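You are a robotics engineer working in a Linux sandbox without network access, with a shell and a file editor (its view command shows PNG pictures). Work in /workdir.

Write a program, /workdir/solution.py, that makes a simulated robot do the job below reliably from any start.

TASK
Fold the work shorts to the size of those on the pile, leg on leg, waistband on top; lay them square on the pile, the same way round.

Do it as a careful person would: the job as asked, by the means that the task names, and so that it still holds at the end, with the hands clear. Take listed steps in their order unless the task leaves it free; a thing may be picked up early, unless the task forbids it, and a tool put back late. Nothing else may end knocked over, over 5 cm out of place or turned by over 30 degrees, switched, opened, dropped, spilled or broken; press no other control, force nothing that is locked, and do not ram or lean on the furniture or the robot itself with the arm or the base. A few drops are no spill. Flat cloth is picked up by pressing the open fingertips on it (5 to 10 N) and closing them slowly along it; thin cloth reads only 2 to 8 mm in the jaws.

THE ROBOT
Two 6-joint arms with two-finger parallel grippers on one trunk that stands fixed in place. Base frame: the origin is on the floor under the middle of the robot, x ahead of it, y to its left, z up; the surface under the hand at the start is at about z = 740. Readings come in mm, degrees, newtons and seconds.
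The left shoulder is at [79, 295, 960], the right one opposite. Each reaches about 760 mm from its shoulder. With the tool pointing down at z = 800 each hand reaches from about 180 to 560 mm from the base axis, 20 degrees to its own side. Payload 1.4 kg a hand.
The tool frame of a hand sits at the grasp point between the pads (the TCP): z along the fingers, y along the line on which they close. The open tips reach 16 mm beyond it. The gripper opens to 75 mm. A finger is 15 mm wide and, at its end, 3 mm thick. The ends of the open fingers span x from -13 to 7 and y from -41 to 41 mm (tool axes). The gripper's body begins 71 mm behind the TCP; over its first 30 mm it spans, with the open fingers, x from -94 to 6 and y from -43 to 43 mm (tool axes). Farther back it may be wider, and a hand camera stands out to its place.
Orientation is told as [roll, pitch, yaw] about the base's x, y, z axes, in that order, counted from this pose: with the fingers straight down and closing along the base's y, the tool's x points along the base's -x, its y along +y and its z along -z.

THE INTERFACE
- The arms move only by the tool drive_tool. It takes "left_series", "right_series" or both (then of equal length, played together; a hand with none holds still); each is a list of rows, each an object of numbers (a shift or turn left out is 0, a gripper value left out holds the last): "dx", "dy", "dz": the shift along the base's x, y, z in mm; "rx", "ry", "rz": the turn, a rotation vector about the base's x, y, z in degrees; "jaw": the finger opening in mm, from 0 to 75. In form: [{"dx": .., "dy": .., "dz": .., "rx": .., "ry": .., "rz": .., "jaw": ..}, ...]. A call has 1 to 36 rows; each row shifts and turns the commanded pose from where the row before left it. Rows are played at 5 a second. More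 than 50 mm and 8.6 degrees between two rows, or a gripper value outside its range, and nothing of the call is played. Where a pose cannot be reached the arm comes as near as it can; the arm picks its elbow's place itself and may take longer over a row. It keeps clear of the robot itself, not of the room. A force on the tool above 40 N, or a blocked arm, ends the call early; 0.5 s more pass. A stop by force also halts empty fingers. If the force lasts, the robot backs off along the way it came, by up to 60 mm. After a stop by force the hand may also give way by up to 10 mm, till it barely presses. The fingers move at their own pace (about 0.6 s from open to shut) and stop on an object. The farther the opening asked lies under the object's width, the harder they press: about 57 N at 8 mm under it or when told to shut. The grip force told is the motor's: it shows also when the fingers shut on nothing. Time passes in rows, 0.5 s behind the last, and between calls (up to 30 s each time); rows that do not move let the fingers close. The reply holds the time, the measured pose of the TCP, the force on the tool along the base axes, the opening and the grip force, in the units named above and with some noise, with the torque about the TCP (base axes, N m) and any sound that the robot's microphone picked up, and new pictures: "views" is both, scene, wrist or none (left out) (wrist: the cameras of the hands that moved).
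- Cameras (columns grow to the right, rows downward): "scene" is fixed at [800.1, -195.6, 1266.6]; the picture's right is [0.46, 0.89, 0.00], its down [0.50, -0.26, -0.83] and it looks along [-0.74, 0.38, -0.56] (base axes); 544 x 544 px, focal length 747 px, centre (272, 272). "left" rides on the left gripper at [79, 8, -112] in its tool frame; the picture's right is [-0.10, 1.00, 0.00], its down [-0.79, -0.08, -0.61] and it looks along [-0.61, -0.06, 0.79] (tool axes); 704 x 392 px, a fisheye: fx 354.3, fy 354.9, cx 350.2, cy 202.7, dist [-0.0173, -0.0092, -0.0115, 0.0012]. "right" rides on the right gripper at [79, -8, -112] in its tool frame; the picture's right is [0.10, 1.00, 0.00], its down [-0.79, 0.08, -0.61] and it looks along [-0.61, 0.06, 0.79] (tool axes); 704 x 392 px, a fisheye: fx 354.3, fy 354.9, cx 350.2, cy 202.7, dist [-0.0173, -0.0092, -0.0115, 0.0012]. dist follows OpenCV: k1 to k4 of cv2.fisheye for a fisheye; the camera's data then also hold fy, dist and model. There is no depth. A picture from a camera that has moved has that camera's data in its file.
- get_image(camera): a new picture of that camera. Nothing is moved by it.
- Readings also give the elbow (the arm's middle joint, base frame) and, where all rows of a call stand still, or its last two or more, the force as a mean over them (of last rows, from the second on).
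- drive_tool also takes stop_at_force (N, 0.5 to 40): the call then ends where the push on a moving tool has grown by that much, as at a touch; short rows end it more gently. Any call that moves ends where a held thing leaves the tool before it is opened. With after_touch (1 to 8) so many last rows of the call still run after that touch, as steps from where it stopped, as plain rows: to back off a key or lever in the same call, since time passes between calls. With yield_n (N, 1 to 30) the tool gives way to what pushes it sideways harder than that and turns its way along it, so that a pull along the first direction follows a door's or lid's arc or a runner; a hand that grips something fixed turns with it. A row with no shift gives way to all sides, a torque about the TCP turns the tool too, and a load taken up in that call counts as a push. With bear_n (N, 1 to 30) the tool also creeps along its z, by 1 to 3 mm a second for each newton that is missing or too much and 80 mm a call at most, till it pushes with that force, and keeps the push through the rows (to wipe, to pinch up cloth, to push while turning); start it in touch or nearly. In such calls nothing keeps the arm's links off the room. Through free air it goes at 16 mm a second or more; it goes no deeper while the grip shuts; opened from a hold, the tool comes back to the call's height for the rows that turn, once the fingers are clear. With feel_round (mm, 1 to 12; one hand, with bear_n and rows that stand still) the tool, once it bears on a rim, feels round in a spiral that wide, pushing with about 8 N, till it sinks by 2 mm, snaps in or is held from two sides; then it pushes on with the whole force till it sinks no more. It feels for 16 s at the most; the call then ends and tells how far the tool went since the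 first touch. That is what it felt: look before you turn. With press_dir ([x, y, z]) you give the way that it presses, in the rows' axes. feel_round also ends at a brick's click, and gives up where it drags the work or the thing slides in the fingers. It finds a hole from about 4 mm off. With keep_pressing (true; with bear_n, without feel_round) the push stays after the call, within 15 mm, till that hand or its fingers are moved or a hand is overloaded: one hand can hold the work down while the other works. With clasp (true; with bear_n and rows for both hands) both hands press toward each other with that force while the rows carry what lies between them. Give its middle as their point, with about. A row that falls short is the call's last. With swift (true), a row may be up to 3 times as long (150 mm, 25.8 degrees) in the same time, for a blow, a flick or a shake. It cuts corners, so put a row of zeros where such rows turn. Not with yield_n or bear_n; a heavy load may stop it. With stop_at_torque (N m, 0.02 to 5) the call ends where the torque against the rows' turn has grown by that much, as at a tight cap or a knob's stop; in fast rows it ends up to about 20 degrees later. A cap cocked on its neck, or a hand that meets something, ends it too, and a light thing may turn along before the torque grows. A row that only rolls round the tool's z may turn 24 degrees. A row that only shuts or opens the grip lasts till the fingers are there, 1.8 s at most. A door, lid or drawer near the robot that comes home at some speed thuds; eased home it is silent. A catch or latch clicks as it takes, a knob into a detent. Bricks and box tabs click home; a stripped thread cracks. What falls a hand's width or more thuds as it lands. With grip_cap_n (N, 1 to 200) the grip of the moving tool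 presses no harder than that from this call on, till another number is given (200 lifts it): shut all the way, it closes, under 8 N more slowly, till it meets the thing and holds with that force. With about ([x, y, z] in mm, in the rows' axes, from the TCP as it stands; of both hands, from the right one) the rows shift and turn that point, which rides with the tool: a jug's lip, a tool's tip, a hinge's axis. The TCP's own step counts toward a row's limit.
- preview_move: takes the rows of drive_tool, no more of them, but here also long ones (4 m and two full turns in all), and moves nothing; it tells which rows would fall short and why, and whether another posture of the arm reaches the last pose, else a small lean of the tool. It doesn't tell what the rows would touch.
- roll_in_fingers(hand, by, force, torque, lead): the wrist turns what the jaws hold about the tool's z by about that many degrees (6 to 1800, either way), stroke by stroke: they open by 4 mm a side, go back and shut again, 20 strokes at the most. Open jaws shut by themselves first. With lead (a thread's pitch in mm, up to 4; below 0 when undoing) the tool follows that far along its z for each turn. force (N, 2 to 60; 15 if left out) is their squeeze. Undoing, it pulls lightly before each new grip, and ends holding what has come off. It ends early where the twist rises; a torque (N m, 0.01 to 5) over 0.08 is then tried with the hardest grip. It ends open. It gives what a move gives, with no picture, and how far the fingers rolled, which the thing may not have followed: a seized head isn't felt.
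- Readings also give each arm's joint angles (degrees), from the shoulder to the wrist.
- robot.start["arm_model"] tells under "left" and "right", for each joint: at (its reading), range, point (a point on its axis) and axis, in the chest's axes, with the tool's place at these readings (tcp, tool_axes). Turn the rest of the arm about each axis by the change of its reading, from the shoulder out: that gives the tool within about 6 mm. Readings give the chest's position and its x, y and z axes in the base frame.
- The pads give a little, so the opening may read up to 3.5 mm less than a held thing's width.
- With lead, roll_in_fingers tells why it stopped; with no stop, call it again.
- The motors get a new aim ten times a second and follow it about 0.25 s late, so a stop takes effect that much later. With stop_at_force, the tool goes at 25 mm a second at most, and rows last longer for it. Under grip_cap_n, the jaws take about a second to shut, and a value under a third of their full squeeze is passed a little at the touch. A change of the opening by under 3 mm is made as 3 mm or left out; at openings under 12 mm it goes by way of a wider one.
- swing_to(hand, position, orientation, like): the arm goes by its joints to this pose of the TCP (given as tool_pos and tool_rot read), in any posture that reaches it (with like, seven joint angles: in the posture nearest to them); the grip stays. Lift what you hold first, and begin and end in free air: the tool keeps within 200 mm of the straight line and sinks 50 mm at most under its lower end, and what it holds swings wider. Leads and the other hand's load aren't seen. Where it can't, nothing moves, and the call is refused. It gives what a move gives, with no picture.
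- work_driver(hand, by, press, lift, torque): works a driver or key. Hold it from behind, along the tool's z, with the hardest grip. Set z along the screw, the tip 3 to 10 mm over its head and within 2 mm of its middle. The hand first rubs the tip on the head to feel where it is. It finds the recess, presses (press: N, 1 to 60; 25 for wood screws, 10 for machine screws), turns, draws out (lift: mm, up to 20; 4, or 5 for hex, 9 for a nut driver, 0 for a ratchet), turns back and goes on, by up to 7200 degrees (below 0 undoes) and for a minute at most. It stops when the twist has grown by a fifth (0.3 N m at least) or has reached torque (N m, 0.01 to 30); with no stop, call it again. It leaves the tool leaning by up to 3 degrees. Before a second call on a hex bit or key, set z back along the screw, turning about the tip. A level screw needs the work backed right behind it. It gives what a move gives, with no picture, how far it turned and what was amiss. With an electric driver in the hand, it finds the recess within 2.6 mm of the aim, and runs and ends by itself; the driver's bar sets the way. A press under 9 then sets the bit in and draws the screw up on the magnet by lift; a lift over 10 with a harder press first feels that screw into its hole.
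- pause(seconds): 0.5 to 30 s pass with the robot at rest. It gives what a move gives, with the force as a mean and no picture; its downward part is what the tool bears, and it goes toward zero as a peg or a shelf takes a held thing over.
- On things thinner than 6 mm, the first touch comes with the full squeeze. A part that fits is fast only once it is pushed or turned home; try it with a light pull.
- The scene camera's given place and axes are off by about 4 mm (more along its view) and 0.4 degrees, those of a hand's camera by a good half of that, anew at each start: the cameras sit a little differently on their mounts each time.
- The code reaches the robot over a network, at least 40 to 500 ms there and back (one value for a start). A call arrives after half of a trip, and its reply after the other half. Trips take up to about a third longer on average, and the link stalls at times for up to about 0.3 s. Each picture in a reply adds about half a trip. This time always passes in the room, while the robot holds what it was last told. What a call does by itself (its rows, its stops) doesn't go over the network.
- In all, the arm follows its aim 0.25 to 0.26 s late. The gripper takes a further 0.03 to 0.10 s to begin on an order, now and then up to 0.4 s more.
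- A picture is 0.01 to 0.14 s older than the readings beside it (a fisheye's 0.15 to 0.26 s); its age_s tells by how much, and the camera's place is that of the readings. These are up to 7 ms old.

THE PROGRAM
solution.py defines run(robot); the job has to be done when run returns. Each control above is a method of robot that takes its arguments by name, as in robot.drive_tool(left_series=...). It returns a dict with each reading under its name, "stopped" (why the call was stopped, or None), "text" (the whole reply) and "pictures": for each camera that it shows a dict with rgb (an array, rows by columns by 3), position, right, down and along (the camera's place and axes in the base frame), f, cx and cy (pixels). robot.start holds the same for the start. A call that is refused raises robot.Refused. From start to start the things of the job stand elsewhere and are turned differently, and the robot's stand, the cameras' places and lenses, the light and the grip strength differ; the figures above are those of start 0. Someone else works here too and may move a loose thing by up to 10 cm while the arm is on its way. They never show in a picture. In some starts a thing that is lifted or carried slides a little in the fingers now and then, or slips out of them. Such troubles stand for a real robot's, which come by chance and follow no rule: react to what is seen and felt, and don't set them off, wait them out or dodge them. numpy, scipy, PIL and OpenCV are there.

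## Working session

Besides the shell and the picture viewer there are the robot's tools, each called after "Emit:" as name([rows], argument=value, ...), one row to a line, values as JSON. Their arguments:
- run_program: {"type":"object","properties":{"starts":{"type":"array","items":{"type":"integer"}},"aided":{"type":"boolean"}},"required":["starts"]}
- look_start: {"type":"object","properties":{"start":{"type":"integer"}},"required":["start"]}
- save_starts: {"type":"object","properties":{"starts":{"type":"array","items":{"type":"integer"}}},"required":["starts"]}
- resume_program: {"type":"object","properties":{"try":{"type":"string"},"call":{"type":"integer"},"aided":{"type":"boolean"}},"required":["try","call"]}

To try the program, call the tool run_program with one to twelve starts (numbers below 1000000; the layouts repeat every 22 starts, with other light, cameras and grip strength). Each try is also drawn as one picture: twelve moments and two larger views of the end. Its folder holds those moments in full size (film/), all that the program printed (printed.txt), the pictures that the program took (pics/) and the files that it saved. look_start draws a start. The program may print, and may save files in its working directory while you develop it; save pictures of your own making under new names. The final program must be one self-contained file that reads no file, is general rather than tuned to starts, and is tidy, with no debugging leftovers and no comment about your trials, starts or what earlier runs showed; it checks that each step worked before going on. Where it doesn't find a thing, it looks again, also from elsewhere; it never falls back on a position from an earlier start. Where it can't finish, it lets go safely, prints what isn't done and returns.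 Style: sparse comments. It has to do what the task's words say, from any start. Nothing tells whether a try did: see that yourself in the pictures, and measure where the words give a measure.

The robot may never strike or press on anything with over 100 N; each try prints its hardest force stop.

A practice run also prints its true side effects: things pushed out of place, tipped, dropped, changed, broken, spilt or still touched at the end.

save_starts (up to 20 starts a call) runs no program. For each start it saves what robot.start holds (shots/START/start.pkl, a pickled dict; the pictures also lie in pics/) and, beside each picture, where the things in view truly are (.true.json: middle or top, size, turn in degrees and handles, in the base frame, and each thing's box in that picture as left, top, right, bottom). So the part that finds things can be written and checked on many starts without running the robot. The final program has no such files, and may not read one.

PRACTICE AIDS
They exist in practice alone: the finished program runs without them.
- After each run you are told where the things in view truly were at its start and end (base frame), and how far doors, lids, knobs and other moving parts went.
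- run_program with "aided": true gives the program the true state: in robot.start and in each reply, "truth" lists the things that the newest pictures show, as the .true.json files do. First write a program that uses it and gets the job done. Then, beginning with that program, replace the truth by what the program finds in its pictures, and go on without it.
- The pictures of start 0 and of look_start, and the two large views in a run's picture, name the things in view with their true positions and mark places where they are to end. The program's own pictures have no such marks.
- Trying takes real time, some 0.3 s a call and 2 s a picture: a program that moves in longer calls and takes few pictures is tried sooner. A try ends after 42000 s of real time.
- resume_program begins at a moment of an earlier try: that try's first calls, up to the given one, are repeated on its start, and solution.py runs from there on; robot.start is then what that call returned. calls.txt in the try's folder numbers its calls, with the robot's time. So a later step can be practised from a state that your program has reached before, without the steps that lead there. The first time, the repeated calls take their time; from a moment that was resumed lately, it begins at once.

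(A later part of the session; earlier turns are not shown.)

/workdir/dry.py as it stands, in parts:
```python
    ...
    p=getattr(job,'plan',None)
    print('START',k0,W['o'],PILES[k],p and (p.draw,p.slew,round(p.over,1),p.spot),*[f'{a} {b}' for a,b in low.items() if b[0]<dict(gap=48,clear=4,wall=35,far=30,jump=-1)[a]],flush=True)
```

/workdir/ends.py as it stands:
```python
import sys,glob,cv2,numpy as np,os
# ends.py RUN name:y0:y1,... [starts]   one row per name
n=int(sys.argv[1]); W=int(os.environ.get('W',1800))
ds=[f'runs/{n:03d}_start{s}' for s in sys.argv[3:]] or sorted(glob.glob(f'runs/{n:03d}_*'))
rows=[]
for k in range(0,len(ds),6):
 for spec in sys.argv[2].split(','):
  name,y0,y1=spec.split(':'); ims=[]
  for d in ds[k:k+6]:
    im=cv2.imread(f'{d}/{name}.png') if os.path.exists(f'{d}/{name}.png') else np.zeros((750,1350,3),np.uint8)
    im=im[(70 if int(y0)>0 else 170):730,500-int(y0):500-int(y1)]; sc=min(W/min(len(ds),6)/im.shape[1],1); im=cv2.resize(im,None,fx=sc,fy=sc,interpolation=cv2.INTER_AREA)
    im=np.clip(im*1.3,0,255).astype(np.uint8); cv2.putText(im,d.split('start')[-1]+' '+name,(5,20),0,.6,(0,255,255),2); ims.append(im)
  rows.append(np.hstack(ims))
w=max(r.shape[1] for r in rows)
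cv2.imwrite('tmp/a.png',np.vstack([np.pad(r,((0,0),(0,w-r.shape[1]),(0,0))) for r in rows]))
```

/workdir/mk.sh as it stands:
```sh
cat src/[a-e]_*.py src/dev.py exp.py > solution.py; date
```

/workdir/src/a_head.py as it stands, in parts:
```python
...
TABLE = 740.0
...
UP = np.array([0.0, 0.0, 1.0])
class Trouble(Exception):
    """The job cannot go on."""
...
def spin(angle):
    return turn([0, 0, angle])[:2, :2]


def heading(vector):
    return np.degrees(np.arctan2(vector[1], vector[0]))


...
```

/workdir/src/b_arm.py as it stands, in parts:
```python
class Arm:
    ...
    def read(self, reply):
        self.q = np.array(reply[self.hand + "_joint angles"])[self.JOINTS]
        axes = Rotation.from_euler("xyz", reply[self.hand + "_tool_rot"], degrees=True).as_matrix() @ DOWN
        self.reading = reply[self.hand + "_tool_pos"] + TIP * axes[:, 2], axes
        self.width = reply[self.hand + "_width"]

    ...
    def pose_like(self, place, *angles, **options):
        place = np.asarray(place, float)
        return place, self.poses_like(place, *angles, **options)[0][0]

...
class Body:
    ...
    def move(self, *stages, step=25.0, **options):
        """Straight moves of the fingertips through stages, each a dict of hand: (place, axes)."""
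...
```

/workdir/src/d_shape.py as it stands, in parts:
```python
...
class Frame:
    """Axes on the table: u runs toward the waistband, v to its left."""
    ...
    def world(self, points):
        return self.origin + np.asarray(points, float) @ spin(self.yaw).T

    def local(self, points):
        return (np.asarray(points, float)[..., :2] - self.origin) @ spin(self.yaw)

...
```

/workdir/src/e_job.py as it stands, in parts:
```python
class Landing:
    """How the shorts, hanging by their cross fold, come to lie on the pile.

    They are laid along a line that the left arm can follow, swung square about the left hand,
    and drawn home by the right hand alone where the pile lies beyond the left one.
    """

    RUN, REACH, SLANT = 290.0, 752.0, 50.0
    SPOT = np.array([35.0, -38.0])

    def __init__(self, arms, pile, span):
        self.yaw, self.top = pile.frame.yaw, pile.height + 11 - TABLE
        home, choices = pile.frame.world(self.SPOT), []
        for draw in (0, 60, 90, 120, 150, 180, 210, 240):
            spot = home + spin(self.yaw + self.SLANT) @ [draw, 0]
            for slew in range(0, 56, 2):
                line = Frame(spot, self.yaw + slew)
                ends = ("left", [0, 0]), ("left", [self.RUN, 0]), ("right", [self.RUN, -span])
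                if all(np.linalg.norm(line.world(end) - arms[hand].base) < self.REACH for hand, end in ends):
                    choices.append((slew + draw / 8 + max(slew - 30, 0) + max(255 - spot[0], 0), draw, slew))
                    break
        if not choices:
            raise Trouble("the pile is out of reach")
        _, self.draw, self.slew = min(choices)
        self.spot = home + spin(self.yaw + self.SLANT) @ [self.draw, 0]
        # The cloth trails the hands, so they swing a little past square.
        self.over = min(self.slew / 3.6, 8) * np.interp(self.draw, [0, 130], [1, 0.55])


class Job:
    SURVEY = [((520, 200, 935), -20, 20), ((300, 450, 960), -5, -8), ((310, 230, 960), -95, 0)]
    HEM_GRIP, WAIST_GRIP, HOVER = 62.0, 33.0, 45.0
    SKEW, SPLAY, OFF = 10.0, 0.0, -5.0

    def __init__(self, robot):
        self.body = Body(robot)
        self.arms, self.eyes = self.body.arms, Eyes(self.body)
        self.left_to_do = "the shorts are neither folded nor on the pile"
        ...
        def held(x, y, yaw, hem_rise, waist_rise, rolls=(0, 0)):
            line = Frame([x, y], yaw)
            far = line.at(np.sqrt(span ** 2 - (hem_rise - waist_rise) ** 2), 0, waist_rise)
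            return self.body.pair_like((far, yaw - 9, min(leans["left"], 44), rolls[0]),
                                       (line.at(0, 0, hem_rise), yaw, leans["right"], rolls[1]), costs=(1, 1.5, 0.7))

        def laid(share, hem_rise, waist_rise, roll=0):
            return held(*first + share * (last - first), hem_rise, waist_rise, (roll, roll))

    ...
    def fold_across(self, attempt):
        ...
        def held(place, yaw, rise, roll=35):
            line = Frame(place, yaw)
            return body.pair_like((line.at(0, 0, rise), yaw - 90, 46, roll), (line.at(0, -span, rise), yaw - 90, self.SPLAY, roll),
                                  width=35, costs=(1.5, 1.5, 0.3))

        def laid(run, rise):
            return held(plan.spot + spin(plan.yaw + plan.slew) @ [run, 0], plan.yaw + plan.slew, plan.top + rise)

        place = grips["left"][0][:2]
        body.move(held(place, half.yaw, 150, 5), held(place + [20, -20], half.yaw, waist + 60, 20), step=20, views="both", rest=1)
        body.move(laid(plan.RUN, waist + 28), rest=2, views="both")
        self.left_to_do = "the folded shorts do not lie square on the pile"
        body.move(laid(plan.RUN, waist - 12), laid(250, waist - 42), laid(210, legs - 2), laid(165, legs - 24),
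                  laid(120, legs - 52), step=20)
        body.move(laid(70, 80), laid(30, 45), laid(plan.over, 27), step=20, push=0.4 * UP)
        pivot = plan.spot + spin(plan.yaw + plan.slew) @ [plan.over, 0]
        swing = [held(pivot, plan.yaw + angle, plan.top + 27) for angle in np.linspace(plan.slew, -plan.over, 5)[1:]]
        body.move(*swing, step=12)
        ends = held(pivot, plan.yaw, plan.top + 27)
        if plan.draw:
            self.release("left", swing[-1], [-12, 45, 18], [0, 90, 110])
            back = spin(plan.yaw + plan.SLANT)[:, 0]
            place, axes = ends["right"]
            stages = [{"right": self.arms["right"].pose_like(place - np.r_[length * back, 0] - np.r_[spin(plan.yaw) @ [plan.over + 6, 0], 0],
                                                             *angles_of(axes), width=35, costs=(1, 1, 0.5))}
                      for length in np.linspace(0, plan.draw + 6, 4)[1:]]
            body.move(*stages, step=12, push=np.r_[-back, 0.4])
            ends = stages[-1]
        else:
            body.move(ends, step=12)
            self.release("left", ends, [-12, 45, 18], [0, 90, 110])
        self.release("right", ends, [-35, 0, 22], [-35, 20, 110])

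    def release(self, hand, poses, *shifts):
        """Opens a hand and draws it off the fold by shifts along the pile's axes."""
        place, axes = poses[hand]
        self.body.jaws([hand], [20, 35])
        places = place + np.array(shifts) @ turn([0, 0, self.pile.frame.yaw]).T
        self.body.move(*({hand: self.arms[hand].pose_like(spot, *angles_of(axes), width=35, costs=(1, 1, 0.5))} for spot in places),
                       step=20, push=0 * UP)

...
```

View /workdir/tmp/a.png

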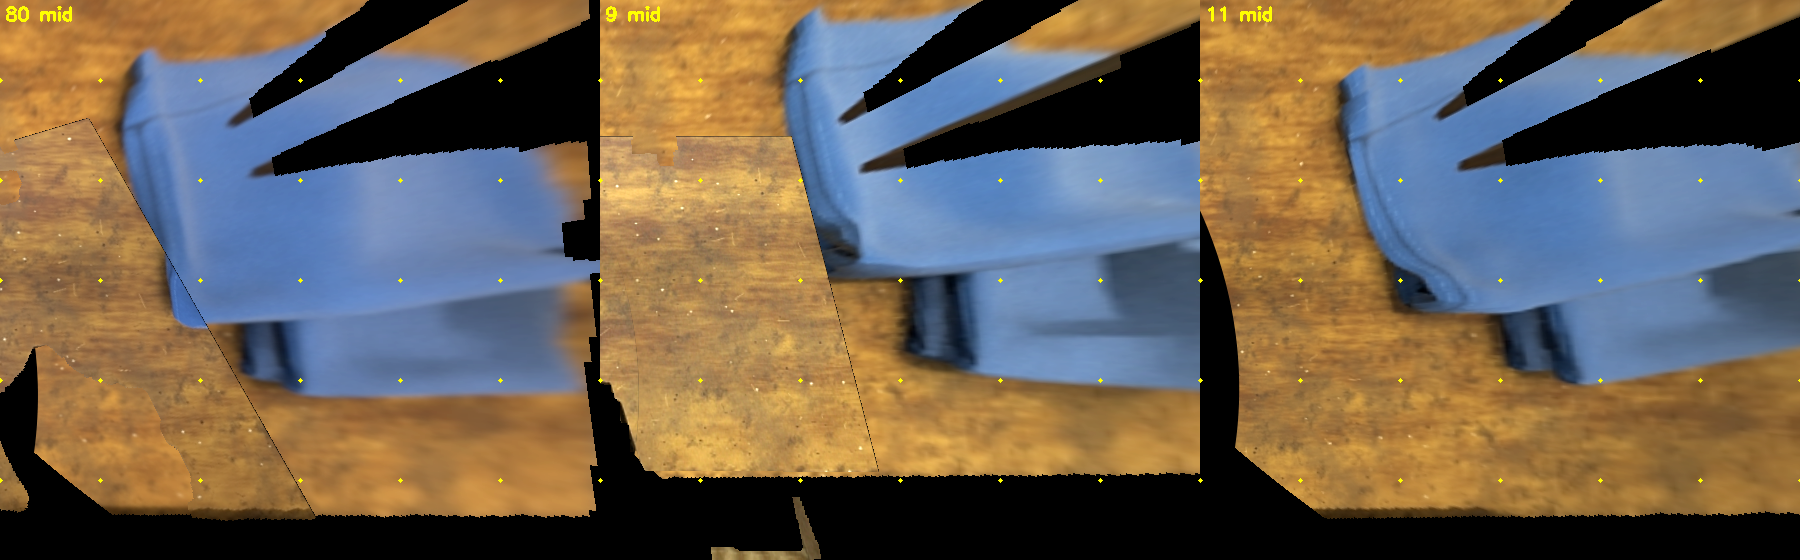

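```bash
cd /workdir && python3 - <<'E'
p='src/e_job.py'; s=open(p).read()
a=s.index('    RUN, REACH, SLANT'); b=s.index('class Job')
s=s[:a]+'''    RUN, AXIS, TRAIL = 280.0, 47.0, 220.0
    SPOT = np.array([35.0, -38.0])

    def __init__(self, arms, pile, span):
        self.frame, self.yaw, self.top = pile.frame, pile.frame.yaw, pile.height + 11 - TABLE
        choices = []
        for draw, aside in [(0, 0)] + [(draw, aside) for draw in range(60, 241, 30) for aside in range(0, draw // 2, 5)]:
            offset = spin(self.AXIS) @ [draw, aside]
            for slew in range(0, 60, 2):
                line = Frame(self.frame.world(self.SPOT + offset), self.yaw + slew)
                low, high, right = (np.linalg.norm(line.world(end) - arms[hand].base) for hand, end in
                                    (("left", [0, 0]), ("left", [self.RUN, 0]), ("right", [self.RUN, -span])))
                if low < 762 and high < 762 and right < 765:
                    strain = max(slew - 30, 0) + 0.3 * max(low - 745, 0) + max(270 - line.origin[0], 0)
                    choices.append((slew + draw / 8 + aside + strain, draw, slew, tuple(offset)))
                    break
        if not choices:
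            raise Trouble("the pile is out of reach")
        _, self.draw, self.slew, self.offset = min(choices)
        # The cloth trails the hands, so they swing a little past square.
        self.over = min(self.slew / 3.6, 8) * (0.6 if self.draw else 1)
        self.spot = self.frame.world(self.SPOT + (self.offset if self.draw else spin(self.slew) @ [self.over, 0]))

    def way_home(self, start, span):
        """The right hand's way, bent so that the bundle, which follows it like a cart, ends square."""
        start, home, trail = self.frame.local(start), self.SPOT - [11, span + 3], spin(self.AXIS) @ [self.TRAIL, 0]

        def way(bend):
            corner = start + (home - start) * [0.5 - bend, 0.5 + bend]
            return np.vstack([np.linspace(start, corner, 11)[1:], np.linspace(corner, home, 11)[1:]])

        def askew(bend):
            tail = home + trail + self.offset
            for point in way(bend):
                tail = point + (tail - point) * self.TRAIL / np.linalg.norm(tail - point)
            return heading(tail - home) - self.AXIS

        self.bend = min(np.arange(0, 0.51, 0.05), key=lambda bend: abs(askew(bend)))
        self.left_over = askew(self.bend)
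        centred = np.linspace([0, 0], [2.2 * self.left_over, -2 * self.left_over], 20)
        return self.frame.world(way(self.bend) + centred)[4::5]


'''+s[b:]
a=s.index('        body.move(laid(70, 80), laid(30, 45)'); b=s.index('        self.release("right"')
s=s[:a]+'''        body.move(laid(70, 80), laid(30, 45), laid(0, 27), step=20, push=0.4 * UP)
        stages = [held(plan.spot, plan.yaw + angle, plan.top + 27) for angle in np.linspace(plan.slew, -plan.over, 5)[1:]]
        body.move(*stages, step=12)
        ends = stages[-1]
        if not plan.draw:
            ends = held(plan.spot, plan.yaw, plan.top + 27)
            body.move(ends, step=12)
        self.release("left", ends, [-12, 45, 18], [0, 90, 110])
        for point in plan.way_home(ends["right"][0], span) if plan.draw else []:
            pull = np.r_[point, TABLE + plan.top + 27] - ends["right"][0]
            ends = {"right": self.arms["right"].pose_like(ends["right"][0] + pull, plan.yaw - 90, self.SPLAY, 35,
                                                          width=35, costs=(1, 1, 0.5))}
            body.move(ends, step=12, push=pull / np.linalg.norm(pull) + 0.4 * UP)
'''+s[b:]
open(p,'w').write(s)
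p='dry.py'; s=open(p).read()
s=s.replace("p and (p.draw,p.slew,round(p.over,1),p.spot)","p and f'draw {p.draw} {np.array(p.offset)} slew {p.slew} over {p.over:.1f} {p.spot} bend {getattr(p,\"bend\",0):.2f} rest {getattr(p,\"left_over\",0):.1f}'")
open(p,'w').write(s)
E
(N=1 python3 dry.py $(seq 0 10) > tmp/d1.txt 2>&1 & N=1 python3 dry.py $(seq 11 21) > tmp/d2.txt 2>&1; wait); cat tmp/d1.txt tmp/d2.txt | cut -c1-250
```

```text
START 0 [191.  80.] (331, -448, -99) draw 60 [41. 44.] slew 14 over 2.3 [ 299. -266.] bend 0.00 rest 0.0
START 1 [242. -68.] (470, -605, -95) draw 120 [ 53. 115.] slew 48 over 4.8 [ 445. -356.] bend 0.50 rest 5.6
START 2 [191. -22.] (338, -514, -86) draw 60 [41. 44.] slew 10 over 1.7 [ 274. -347.] bend 0.00 rest -0.0
START 3 [202. -28.] (446, -542, -95) draw 60 [41. 44.] slew 44 over 4.8 [ 412. -365.] bend 0.15 rest -0.0
START 4 [186. -21.] (412, -527, -80) draw 0 [0. 0.] slew 20 over 5.6 [ 294. -417.] bend 0.00 rest 0.0
START 5 [185. -24.] (372, -531, -76) draw 60 [41. 44.] slew 6 over 1.0 [ 272. -377.] bend 0.00 rest -0.1 gap (44, 'release:1002/fold_across:989')
START 6 [196.  85.] (320, -429, -90) draw 90 [61. 66.] slew 0 over 0.0 [ 278. -239.] bend 0.00 rest -0.2
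START 7 [190. -19.] (433, -532, -96) draw 0 [0. 0.] slew 38 over 8.0 [ 343. -390.] bend 0.00 rest 0.0
START 8 [180. -24.] (372, -511, -86) draw 0 [0. 0.] slew 18 over 5.0 [ 271. -387.] bend 0.00 rest 0.0
START 9 [235. -69.] (437, -601, -93) draw 120 [ 60. 108.] slew 42 over 4.8 [ 413. -369.] bend 0.50 rest 3.5
START 10 [183. -22.] (450, -550, -100) draw 60 [34. 51.] slew 48 over 4.8 [ 410. -366.] bend 0.50 rest 1.7
START 11 [190. -66.] (457, -582, -79) draw 120 [82. 88.] slew 26 over 4.3 [ 393. -373.] bend 0.05 rest -0.0
START 12 [190.  83.] (361, -455, -94) draw 0 [0. 0.] slew 14 over 3.9 [ 278. -320.] bend 0.00 rest 0.0
START 13 [201. -29.] (429, -529, -85) draw 0 [0. 0.] slew 26 over 7.2 [ 328. -400.] bend 0.00 rest 0.0
START 14 [194. -23.] (426, -531, -88) draw 0 [0. 0.] slew 30 over 8.0 [ 339. -401.] bend 0.00 rest 0.0
START 15 [181. -23.] (315, -536, -96) draw 90 [61. 66.] slew 22 over 3.7 [ 289. -345.] bend 0.05 rest -0.0
START 16 [186. -18.] (318, -520, -86) draw 120 [82. 88.] slew 4 over 0.7 [ 279. -307.] bend 0.00 rest -0.2
START 17 [247.  31.] (450, -480, -80) draw 0 [0. 0.] slew 18 over 5.0 [ 342. -371.] bend 0.00 rest 0.0
START 18 [187. -73.] (374, -576, -91) draw 60 [41. 44.] slew 32 over 4.8 [ 319. -406.] bend 0.15 rest -0.0
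START 19 [188. -17.] (350, -551, -106) draw 0 [0. 0.] slew 40 over 8.0 [ 291. -393.] bend 0.00 rest 0.0
START 20 [188. -16.] (330, -550, -75) draw 150 [102. 110.] slew 0 over 0.0 [ 267. -317.] bend 0.00 rest -0.3
START 21 [192. -15.] (396, -558, -82) draw 60 [41. 44.] slew 22 over 3.7 [ 320. -396.] bend 0.05 rest 0.0
```

```bash
cd /workdir && sed -i 's/^VAR={}/VAR={k:dict(SPLAY=15) for k in (110,113,117,127,130,119)}/' exp.py && sh mk.sh && python3 -c "exec(open('solution.py').read())"
```

```text
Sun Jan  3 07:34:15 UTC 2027
```

Emit:
run_program(starts=[110,111,113,115,116,117,119,120,124,127,129,130], aided=true)

```text
start 110: the program ran to its end; ended at 204 s after 63 calls; force stops 0; side effects: none; picture: runs/020_start110/film.png
truly, at the start (base frame, mm): work shorts middle [428.0, 80.0, 743.0], its own corners (two of the hem, then the upper outer ends) [[190.0, 397.0, 747.0], [190.0, -237.0, 746.0], [670.0, -118.0, 747.0], [669.0, 275.0, 751.0]], the middle of its top edge [670.0, 80.0, 742.0], 100% lying open; folded work shorts middle [331.0, -448.0, 764.0], turned -99.0 degrees; folded work shorts middle [337.0, -443.0, 748.0], turned -102.0 degrees
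truly, at the end (base frame, mm): work shorts middle [320.0, -415.0, 781.0], its own corners (two of the hem, then the upper outer ends) [[364.0, -608.0, 782.0], [335.0, -619.0, 773.0], [467.0, -475.0, 791.0], [453.0, -470.0, 776.0]], the middle of its top edge [473.0, -290.0, 771.0], 32% lying open; folded work shorts middle [331.0, -448.0, 764.0], turned -99.0 degrees; folded work shorts middle [337.0, -443.0, 748.0], turned -102.0 degrees

start 111: the program ran to its end; ended at 285 s after 102 calls; force stops 0; side effects: none; picture: runs/020_start111/film.png
truly, at the start (base frame, mm): work shorts middle [478.0, -70.0, 743.0], its own corners (two of the hem, then the upper outer ends) [[240.0, 247.0, 747.0], [240.0, -387.0, 746.0], [720.0, -268.0, 747.0], [719.0, 125.0, 751.0]], the middle of its top edge [720.0, -70.0, 742.0], 100% lying open; folded work shorts middle [464.0, -594.0, 764.0], turned -81.0 degrees; folded work shorts middle [469.0, -587.0, 748.0], turned -84.0 degrees
truly, at the end (base frame, mm): work shorts middle [426.0, -566.0, 780.0], its own corners (two of the hem, then the upper outer ends) [[547.0, -717.0, 782.0], [527.0, -733.0, 774.0], [574.0, -593.0, 795.0], [573.0, -584.0, 775.0]], the middle of its top edge [538.0, -404.0, 780.0], 31% lying open

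start 113: the program ran to its end; ended at 216 s after 67 calls; force stops 0; side effects: none; picture: runs/020_start113/film.png
truly, at the start (base frame, mm): work shorts middle [428.0, -20.0, 743.0], its own corners (two of the hem, then the upper outer ends) [[190.0, 297.0, 747.0], [190.0, -337.0, 746.0], [670.0, -218.0, 747.0], [669.0, 175.0, 751.0]], the middle of its top edge [670.0, -20.0, 742.0], 100% lying open; folded work shorts middle [446.0, -542.0, 764.0], turned -95.0 degrees; folded work shorts middle [452.0, -537.0, 748.0], turned -98.0 degrees
truly, at the end (base frame, mm): work shorts middle [441.0, -513.0, 781.0], its own corners (two of the hem, then the upper outer ends) [[513.0, -687.0, 771.0], [493.0, -695.0, 772.0], [587.0, -576.0, 792.0], [586.0, -562.0, 774.0]], the middle of its top edge [593.0, -386.0, 779.0], 31% lying open; folded work shorts middle [446.0, -542.0, 764.0], turned -95.0 degrees; folded work shorts middle [452.0, -537.0, 748.0], turned -98.0 degrees

start 115: the program ran to its end; ended at 227 s after 87 calls; force stops 0; side effects: none; picture: runs/020_start115/film.png
truly, at the start (base frame, mm): work shorts middle [428.0, -20.0, 743.0], its own corners (two of the hem, then the upper outer ends) [[190.0, 297.0, 747.0], [190.0, -337.0, 746.0], [670.0, -218.0, 747.0], [669.0, 175.0, 751.0]], the middle of its top edge [670.0, -20.0, 742.0], 100% lying open; folded work shorts middle [372.0, -531.0, 764.0], turned -76.0 degrees; folded work shorts middle [376.0, -524.0, 748.0], turned -78.0 degrees
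truly, at the end (base frame, mm): work shorts middle [344.0, -508.0, 782.0], its own corners (two of the hem, then the upper outer ends) [[475.0, -657.0, 763.0], [456.0, -679.0, 771.0], [480.0, -523.0, 796.0], [479.0, -517.0, 777.0]], the middle of its top edge [427.0, -347.0, 783.0], 30% lying open; folded work shorts middle [372.0, -532.0, 764.0], turned -76.0 degrees; folded work shorts middle [376.0, -524.0, 748.0], turned -78.0 degrees

start 116: the program ran to its end; ended at 186 s after 67 calls; force stops 0; side effects: none; picture: runs/020_start116/film.png
truly, at the start (base frame, mm): work shorts middle [428.0, 80.0, 743.0], its own corners (two of the hem, then the upper outer ends) [[190.0, 397.0, 747.0], [190.0, -237.0, 746.0], [670.0, -118.0, 747.0], [669.0, 275.0, 751.0]], the middle of its top edge [670.0, 80.0, 742.0], 100% lying open; folded work shorts middle [320.0, -429.0, 764.0], turned -90.0 degrees; folded work shorts middle [326.0, -423.0, 748.0], turned -93.0 degrees
truly, at the end (base frame, mm): work shorts middle [301.0, -410.0, 781.0], its own corners (two of the hem, then the upper outer ends) [[387.0, -572.0, 779.0], [357.0, -580.0, 773.0], [451.0, -467.0, 792.0], [450.0, -445.0, 774.0]], the middle of its top edge [449.0, -276.0, 790.0], 32% lying open; folded work shorts middle [316.0, -431.0, 764.0], turned -91.0 degrees; folded work shorts middle [326.0, -423.0, 748.0], turned -93.0 degrees

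start 117: the program ran to its end; ended at 194 s after 64 calls; force stops 0; side effects: none; picture: runs/020_start117/film.png
truly, at the start (base frame, mm): work shorts middle [428.0, -20.0, 743.0], its own corners (two of the hem, then the upper outer ends) [[190.0, 297.0, 747.0], [190.0, -337.0, 746.0], [670.0, -218.0, 747.0], [669.0, 175.0, 751.0]], the middle of its top edge [670.0, -20.0, 742.0], 100% lying open; folded work shorts middle [433.0, -532.0, 764.0], turned -96.0 degrees; folded work shorts middle [439.0, -527.0, 748.0], turned -98.0 degrees
truly, at the end (base frame, mm): work shorts middle [431.0, -503.0, 781.0], its own corners (two of the hem, then the upper outer ends) [[490.0, -678.0, 778.0], [461.0, -700.0, 771.0], [568.0, -581.0, 790.0], [568.0, -558.0, 774.0]], the middle of its top edge [592.0, -396.0, 798.0], 32% lying open; folded work shorts middle [433.0, -532.0, 764.0], turned -96.0 degrees; folded work shorts middle [439.0, -527.0, 748.0], turned -98.0 degrees

start 119: the program ran to its end; ended at 230 s after 81 calls; force stops 0; side effects: none; picture: runs/020_start119/film.png
truly, at the start (base frame, mm): work shorts middle [478.0, -70.0, 743.0], its own corners (two of the hem, then the upper outer ends) [[240.0, 247.0, 747.0], [240.0, -387.0, 746.0], [720.0, -268.0, 747.0], [719.0, 125.0, 751.0]], the middle of its top edge [720.0, -70.0, 742.0], 100% lying open
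truly, at the end (base frame, mm): work shorts middle [432.0, -579.0, 781.0], its own corners (two of the hem, then the upper outer ends) [[512.0, -763.0, 773.0], [495.0, -752.0, 768.0], [578.0, -609.0, 793.0], [583.0, -615.0, 771.0]], the middle of its top edge [567.0, -436.0, 773.0], 32% lying open

start 120: the program did not end by itself; ended at 19 s after 5 calls; force stops 0; side effects: none; picture: runs/020_start120/film.png
truly, at the start (base frame, mm): work shorts middle [428.0, -20.0, 743.0], its own corners (two of the hem, then the upper outer ends) [[190.0, 297.0, 747.0], [190.0, -337.0, 746.0], [670.0, -218.0, 747.0], [669.0, 175.0, 751.0]], the middle of its top edge [670.0, -20.0, 742.0], 100% lying open
truly, at the end (base frame, mm): work shorts middle [428.0, -20.0, 743.0], its own corners (two of the hem, then the upper outer ends) [[190.0, 297.0, 747.0], [190.0, -337.0, 746.0], [670.0, -218.0, 747.0], [669.0, 175.0, 751.0]], the middle of its top edge [670.0, -20.0, 742.0], 100% lying open

start 124: the program ran to its end; ended at 181 s after 56 calls; force stops 0; side effects: work shorts is still touched; picture: runs/020_start124/film.png
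truly, at the start (base frame, mm): work shorts middle [428.0, -20.0, 743.0], its own corners (two of the hem, then the upper outer ends) [[190.0, 297.0, 747.0], [190.0, -337.0, 746.0], [670.0, -218.0, 747.0], [669.0, 175.0, 751.0]], the middle of its top edge [670.0, -20.0, 742.0], 100% lying open; folded work shorts middle [426.0, -531.0, 764.0], turned -88.0 degrees; folded work shorts middle [431.0, -525.0, 748.0], turned -91.0 degrees
truly, at the end (base frame, mm): work shorts middle [440.0, -466.0, 784.0], its own corners (two of the hem, then the upper outer ends) [[557.0, -603.0, 747.0], [543.0, -620.0, 748.0], [591.0, -445.0, 778.0], [582.0, -455.0, 764.0]], the middle of its top edge [510.0, -296.0, 741.0], 29% lying open; folded work shorts middle [426.0, -532.0, 764.0], turned -88.0 degrees; folded work shorts middle [431.0, -525.0, 748.0], turned -91.0 degrees

start 127: the program ran to its end; ended at 231 s after 78 calls; force stops 0; side effects: none; picture: runs/020_start127/film.png
truly, at the start (base frame, mm): work shorts middle [478.0, 30.0, 743.0], its own corners (two of the hem, then the upper outer ends) [[240.0, 347.0, 747.0], [240.0, -287.0, 746.0], [720.0, -168.0, 747.0], [719.0, 225.0, 751.0]], the middle of its top edge [720.0, 30.0, 742.0], 100% lying open; folded work shorts middle [410.0, -508.0, 764.0], turned -93.0 degrees
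truly, at the end (base frame, mm): work shorts middle [399.0, -465.0, 781.0], its own corners (two of the hem, then the upper outer ends) [[464.0, -656.0, 785.0], [440.0, -667.0, 773.0], [541.0, -509.0, 796.0], [539.0, -502.0, 777.0]], the middle of its top edge [531.0, -322.0, 759.0], 31% lying open; folded work shorts middle [410.0, -508.0, 764.0], turned -92.0 degrees; folded work shorts middle [416.0, -502.0, 748.0], turned -95.0 degrees

start 129: the program ran to its end; ended at 189 s after 64 calls; force stops 0; side effects: none; picture: runs/020_start129/film.png
truly, at the start (base frame, mm): work shorts middle [428.0, -20.0, 743.0], its own corners (two of the hem, then the upper outer ends) [[190.0, 297.0, 747.0], [190.0, -337.0, 746.0], [670.0, -218.0, 747.0], [669.0, 175.0, 751.0]], the middle of its top edge [670.0, -20.0, 742.0], 100% lying open
truly, at the end (base frame, mm): work shorts middle [332.0, -527.0, 781.0], its own corners (two of the hem, then the upper outer ends) [[338.0, -719.0, 780.0], [318.0, -714.0, 763.0], [457.0, -628.0, 790.0], [458.0, -614.0, 775.0]], the middle of its top edge [516.0, -453.0, 786.0], 32% lying open; folded work shorts middle [350.0, -552.0, 764.0], turned -106.0 degrees; folded work shorts middle [357.0, -547.0, 748.0], turned -109.0 degrees

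start 130: the program ran to its end; ended at 202 s after 67 calls; force stops 0; side effects: none; picture: runs/020_start130/film.png
truly, at the start (base frame, mm): work shorts middle [428.0, -20.0, 743.0], its own corners (two of the hem, then the upper outer ends) [[190.0, 297.0, 747.0], [190.0, -337.0, 746.0], [670.0, -218.0, 747.0], [669.0, 175.0, 751.0]], the middle of its top edge [670.0, -20.0, 742.0], 100% lying open
truly, at the end (base frame, mm): work shorts middle [398.0, -545.0, 782.0], its own corners (two of the hem, then the upper outer ends) [[480.0, -717.0, 770.0], [459.0, -730.0, 771.0], [545.0, -598.0, 793.0], [544.0, -583.0, 774.0]], the middle of its top edge [538.0, -406.0, 789.0], 31% lying open; folded work shorts middle [405.0, -563.0, 764.0], turned -92.0 degrees; folded work shorts middle [410.0, -557.0, 748.0], turned -94.0 degrees
```

```bash
cd /workdir; cat > rep.sh <<'E'
for d in runs/$1_*; do echo "== $d $(cat $d/printed.txt | tr '\n' ' ' | cut -c1-400)"; grep -hE "^($2)" $d/out.txt | cut -c1-200; grep -h REL $d/out.txt | tail -1 | sed 's/\] \[[0-9]*\.0.*//'; done
E
sh rep.sh 020 'OPEN|HALF|PILE|OUT' | sed 's/wall.*//'; tail -5 runs/020_start120/out.txt; python3 ends.py 20 half:380:-220,end:-240:-790
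```

```text
== runs/020_start110 
OPEN [201.6  79. ] -0.5 len 475 crotch 184.4 even 1.0 gap [ 0.2 55.3] 
OPEN [203.1  77. ] -0.5 len 469 crotch 2.9 even 1.0 gap [0. 0.] 
HALF [161.9 142. ] 21.2 1.0 ([[-10, -297], [1, -312], [474, -172], [460, -174], [460, 10]], 767.0)
PILE [ 338.9 -441.5] -11.1 L 273 h 760 1.0 0.97 ([331.0, -448.0, 764.0], -9.0)
OUT [ 4.  15.6 21.6 23. ] draw 0 slew 16 over 4.4
REL [[197, -311], [170, -326], [278, -163], [263, -161], [255, 20]] 806.0 C [[5, -281], [197, -311], [255, 21], [26, 4]
== runs/020_start111 
OPEN [240. -72.] 0.0 len 478 crotch 184.0 even 1.0 gap [ 0.4 54.8] 
OPEN [196.5  38.8] 0.1 len 476 crotch 175.5 even 0.77 gap [ 0.4 59.3] 
OPEN [192.  40.] -0.0 len 476 crotch -2.0 even 0.98 gap [0. 0.] 
HALF [168.1 145.8] 20.5 1.0 ([[-3, -299], [9, -314], [480, -182], [475, -182], [474, 5]], 764.0)
PILE [ 465.4 -588.3] 8.1 L 275 h 760 0.97 1.0 ([464.0, -594.0, 764.0], 9.0)
HALF [173.3 145.3] 21.3 0.88 ([[0, -302], [19, -319], [446, -187], [445, -185], [442, 4]], 777.0)
PILE [ 465.7 -588.7] 8.1 L 275 h 760 0.98 1.0 ([464.0, -594.0, 764.0], 9.0)
OUT [ 7.8 24.6 25.9 26.7] draw 180 slew 32 over 4.8
REL [[202, -292], [179, -305], [248, -174], [248, -165], [242, 18]] 799.0 C [[-10, 6], [-19, -271], [202, -292], [242, 18]
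== runs/020_start113 
OPEN [186.8 -19.8] -0.2 len 477 crotch 185.2 even 1.0 gap [ 0.7 55.3] 
OPEN [189.1 -19.1] -0.2 len 469 crotch 0.9 even 1.0 gap [0. 0.] 
HALF [162.  145.5] 20.7 1.0 ([[6, -310], [8, -318], [483, -186], [472, -180], [470, 1]], 769.0)
PILE [ 441.5 -535.4] -6.7 L 274 h 761 0.94 1.0 ([446.0, -542.0, 764.0], -5.0)
OUT [ 2.9 23.7 30.6 32.1] draw 60 slew 42 over 4.8
REL [[218, -297], [199, -306], [282, -180], [280, -166], [272, 10]] 804.0 C [[9, -275], [218, -297], [272, 10], [29, -3]
== runs/020_start115 
OPEN [184. -24.] -0.0 len 478 crotch 184.0 even 1.0 gap [-0.2 54.6] 
OPEN [184.1 -26.1] 0.0 len 474 crotch 1.9 even 1.0 gap [0. 0.] 
HALF [163.2 147.1] 20.7 1.0 ([[27, -315], [15, -317], [485, -183], [469, -188], [472, -6]], 770.0)
PILE [ 364.9 -529.6] 13.0 L 274 h 763 0.99 1.0 ([372.0, -531.0, 764.0], 14.0)
HALF [168.8 141.5] 22.3 0.83 ([[9, -308], [18, -318], [448, -184], [432, -191], [432, -6]], 783.0)
PILE [ 364.8 -529.6] 13.0 L 274 h 762 0.99 1.0 ([372.0, -531.0, 764.0], 14.0)
OUT [ 7.  14.7 27.  29.3] draw 60 slew 6 over 1.0
REL [[209, -304], [185, -321], [246, -175], [246, -169], [237, 8]] 810.0 C [[14, -7], [-7, -265], [217, -297], [237, 9]
== runs/020_start116 
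OPEN [187.2  84.9] -0.2 len 483 crotch 186.8 even 0.99 gap [-0.4 54.5] 
OPEN [188.3  84. ] -0.2 len 475 crotch 1.7 even 0.96 gap [0. 0.] 
HALF [161.9 147.1] 20.9 1.0 ([[0, -305], [10, -320], [483, -188], [476, -184], [472, 2]], 765.0)
PILE [ 317.4 -423.9] -1.4 L 278 h 763 1.0 0.94 ([320.0, -429.0, 764.0], 0.0)
OUT [10.9 16.4 19.7 23.9] draw 90 slew 0 over 0.0
REL [[212, -298], [183, -306], [275, -192], [273, -170], [269, -1]] 805.0 C [[10, -13], [3, -287], [212, -298], [269, -1]
== runs/020_start117 
OPEN [182.  -18.8] 0.6 len 478 crotch 182.0 even 1.0 gap [ 0.4 54.6] 
OPEN [183.3 -16.1] 0.3 len 471 crotch 2.7 even 1.0 gap [0. 0.] 
HALF [165.6 148.1] 20.5 1.0 ([[4, -307], [7, -320], [484, -201], [477, -190], [479, -7]], 765.0)
PILE [ 430.1 -522.2] -6.5 L 274 h 761 0.93 1.0 ([433.0, -532.0, 764.0], -6.0)
OUT [ 5.5 21.7 24.1 26. ] draw 0 slew 38 over 8
REL [[211, -297], [184, -322], [278, -193], [276, -170], [283, -6]] 806.0 C [[1, -269], [184, -322], [284, -4], [35, 3]
== runs/020_start119 
OPEN [234. -72.] -0.0 len 480 crotch 186.0 even 1.0 gap [-0.2 55.1] 
OPEN [199.9  44.1] -0.0 len 470 crotch 176.1 even 0.98 gap [-4.6 62.9] 
OPEN [196.7  48.9] -1.0 len 469 crotch 5.4 even 1.0 gap [2.1 4. ] 
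HALF [157.8 145.1] 19.7 1.0 ([[10, -305], [16, -316], [483, -183], [482, -187], [475, -7]], 766.0)
PILE [ 433.1 -599.4] -4.4 L 275 h 761 0.99 0.94 ([437.0, -601.0, 764.0], -3.0)
OUT [ 3.  23.3 34.3 35.8] draw 120 slew 42 over 4.8
REL [[222, -316], [205, -306], [280, -159], [286, -164], [260, 14]] 807.0 C [[20, -11], [15, -277], [222, -316], [259, 21]
== runs/020_start120 
OPEN [191.6 -20.1] 0.2 len 478 crotch 182.4 even 1.0 gap [ 0.3 55.1] 
== runs/020_start124 
OPEN [192.3 -18.1] -0.2 len 477 crotch 181.6 even 1.0 gap [-0.7 55.1] 
OPEN [194.3 -19. ] -0.3 len 468 crotch -0.3 even 1.0 gap [0. 0.] 
HALF [165.  144.8] 20.5 1.0 ([[-1, -312], [7, -318], [481, -180], [466, -186], [467, -5]], 763.0)
PILE [ 426.2 -522.6] 0.4 L 273 h 760 0.99 1.0 ([426.0, -531.0, 764.0], 2.0)
== runs/020_start127 
OPEN [247.9  29.2] -0.4 len 472 crotch 182.1 even 1.0 gap [ 0.4 53.3] 
OPEN [222.9  90.9] -1.0 len 470 crotch 175.2 even 0.8 gap [-1.2 62.6] 
OPEN [223.1  92.9] -1.0 len 466 crotch 1.0 even 0.99 gap [0. 0.] 
HALF [165.8 142.3] 21.5 1.0 ([[-4, -306], [0, -312], [471, -176], [463, -176], [461, 10]], 765.0)
PILE [ 414.5 -498.7] -3.7 L 271 h 762 0.96 0.97 ([410.0, -508.0, 764.0], -3.0)
OUT [ 2.8 20.8 30.7 45.8] draw 0 slew 28 over 7.8
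REL [[198, -304], [175, -316], [270, -154], [268, -148], [253, 32]] 805.0 C [[9, -269], [198, -304], [253, 32], [22, 15]
== runs/020_start129 
OPEN [196.6 -19.9] 0.6 len 481 crotch 185.3 even 1.0 gap [ 0.  55.1] 
OPEN [197.8 -20. ] 0.6 len 475 crotch -1.9 even 1.0 gap [0. 0.] 
HALF [160.3 141.6] 21.3 1.0 ([[-9, -304], [-2, -315], [474, -189], [455, -189], [464, -10]], 763.0)
PILE [ 363.5 -544.5] -16.9 L 275 h 766 0.99 1.0 ([350.0, -551.0, 764.0], -16.0)
OUT [ 8.6 21.  23.4 24.9] draw 0 slew 42 over 8
REL [[173, -322], [153, -323], [263, -202], [260, -188], [271, -17]] 798.0 C [[-12, -285], [173, -322], [271, -17], [13, 1]
== runs/020_start130 
OPEN [179.8 -23.3] 0.2 len 480 crotch 186.2 even 1.0 gap [-0.2 55.5] 
OPEN [181.6 -21.1] 0.2 len 472 crotch 2.4 even 1.0 gap [0. 0.] 
HALF [159.  148.6] 19.3 1.0 ([[9, -305], [15, -316], [489, -188], [483, -186], [482, 1]], 766.0)
PILE [ 399.5 -558.3] -2.9 L 275 h 761 0.99 1.0 ([405.0, -562.0, 764.0], -2.0)
OUT [ 2.8 30.5 33.4 39.6] draw 60 slew 34 over 4.8
REL [[219, -309], [199, -323], [280, -188], [279, -173], [266, 4]] 816.0 C [[8, -288], [219, -309], [266, 4], [30, -18]
    l [514.8 281.4 920.1] err[-5.2  1.5  0.1][ 0.9  0.6 -0.7] F[-5.6, -0.3, -1.5] w74.9 g0.1
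   T [[190, 297, 747], [190, -337, 746], [670, -218, 747], [669, 175, 751]] neck [670 -20 742] top 758.0 open 1.0
#5 t 18.9 real 31 rows 4 gap 176 
    r [383.6 -20.3 788.5] err[-2.4 -1.   1.5][-0.1  0.2  0.1] F[-5.6, -3.7, -1.0] w74.9 g0.0
   T [[190, 297, 747], [190, -337, 746], [670, -218, 747], [669, 175, 751]] neck [670 -20 742] top 758.0 open 1.0
```

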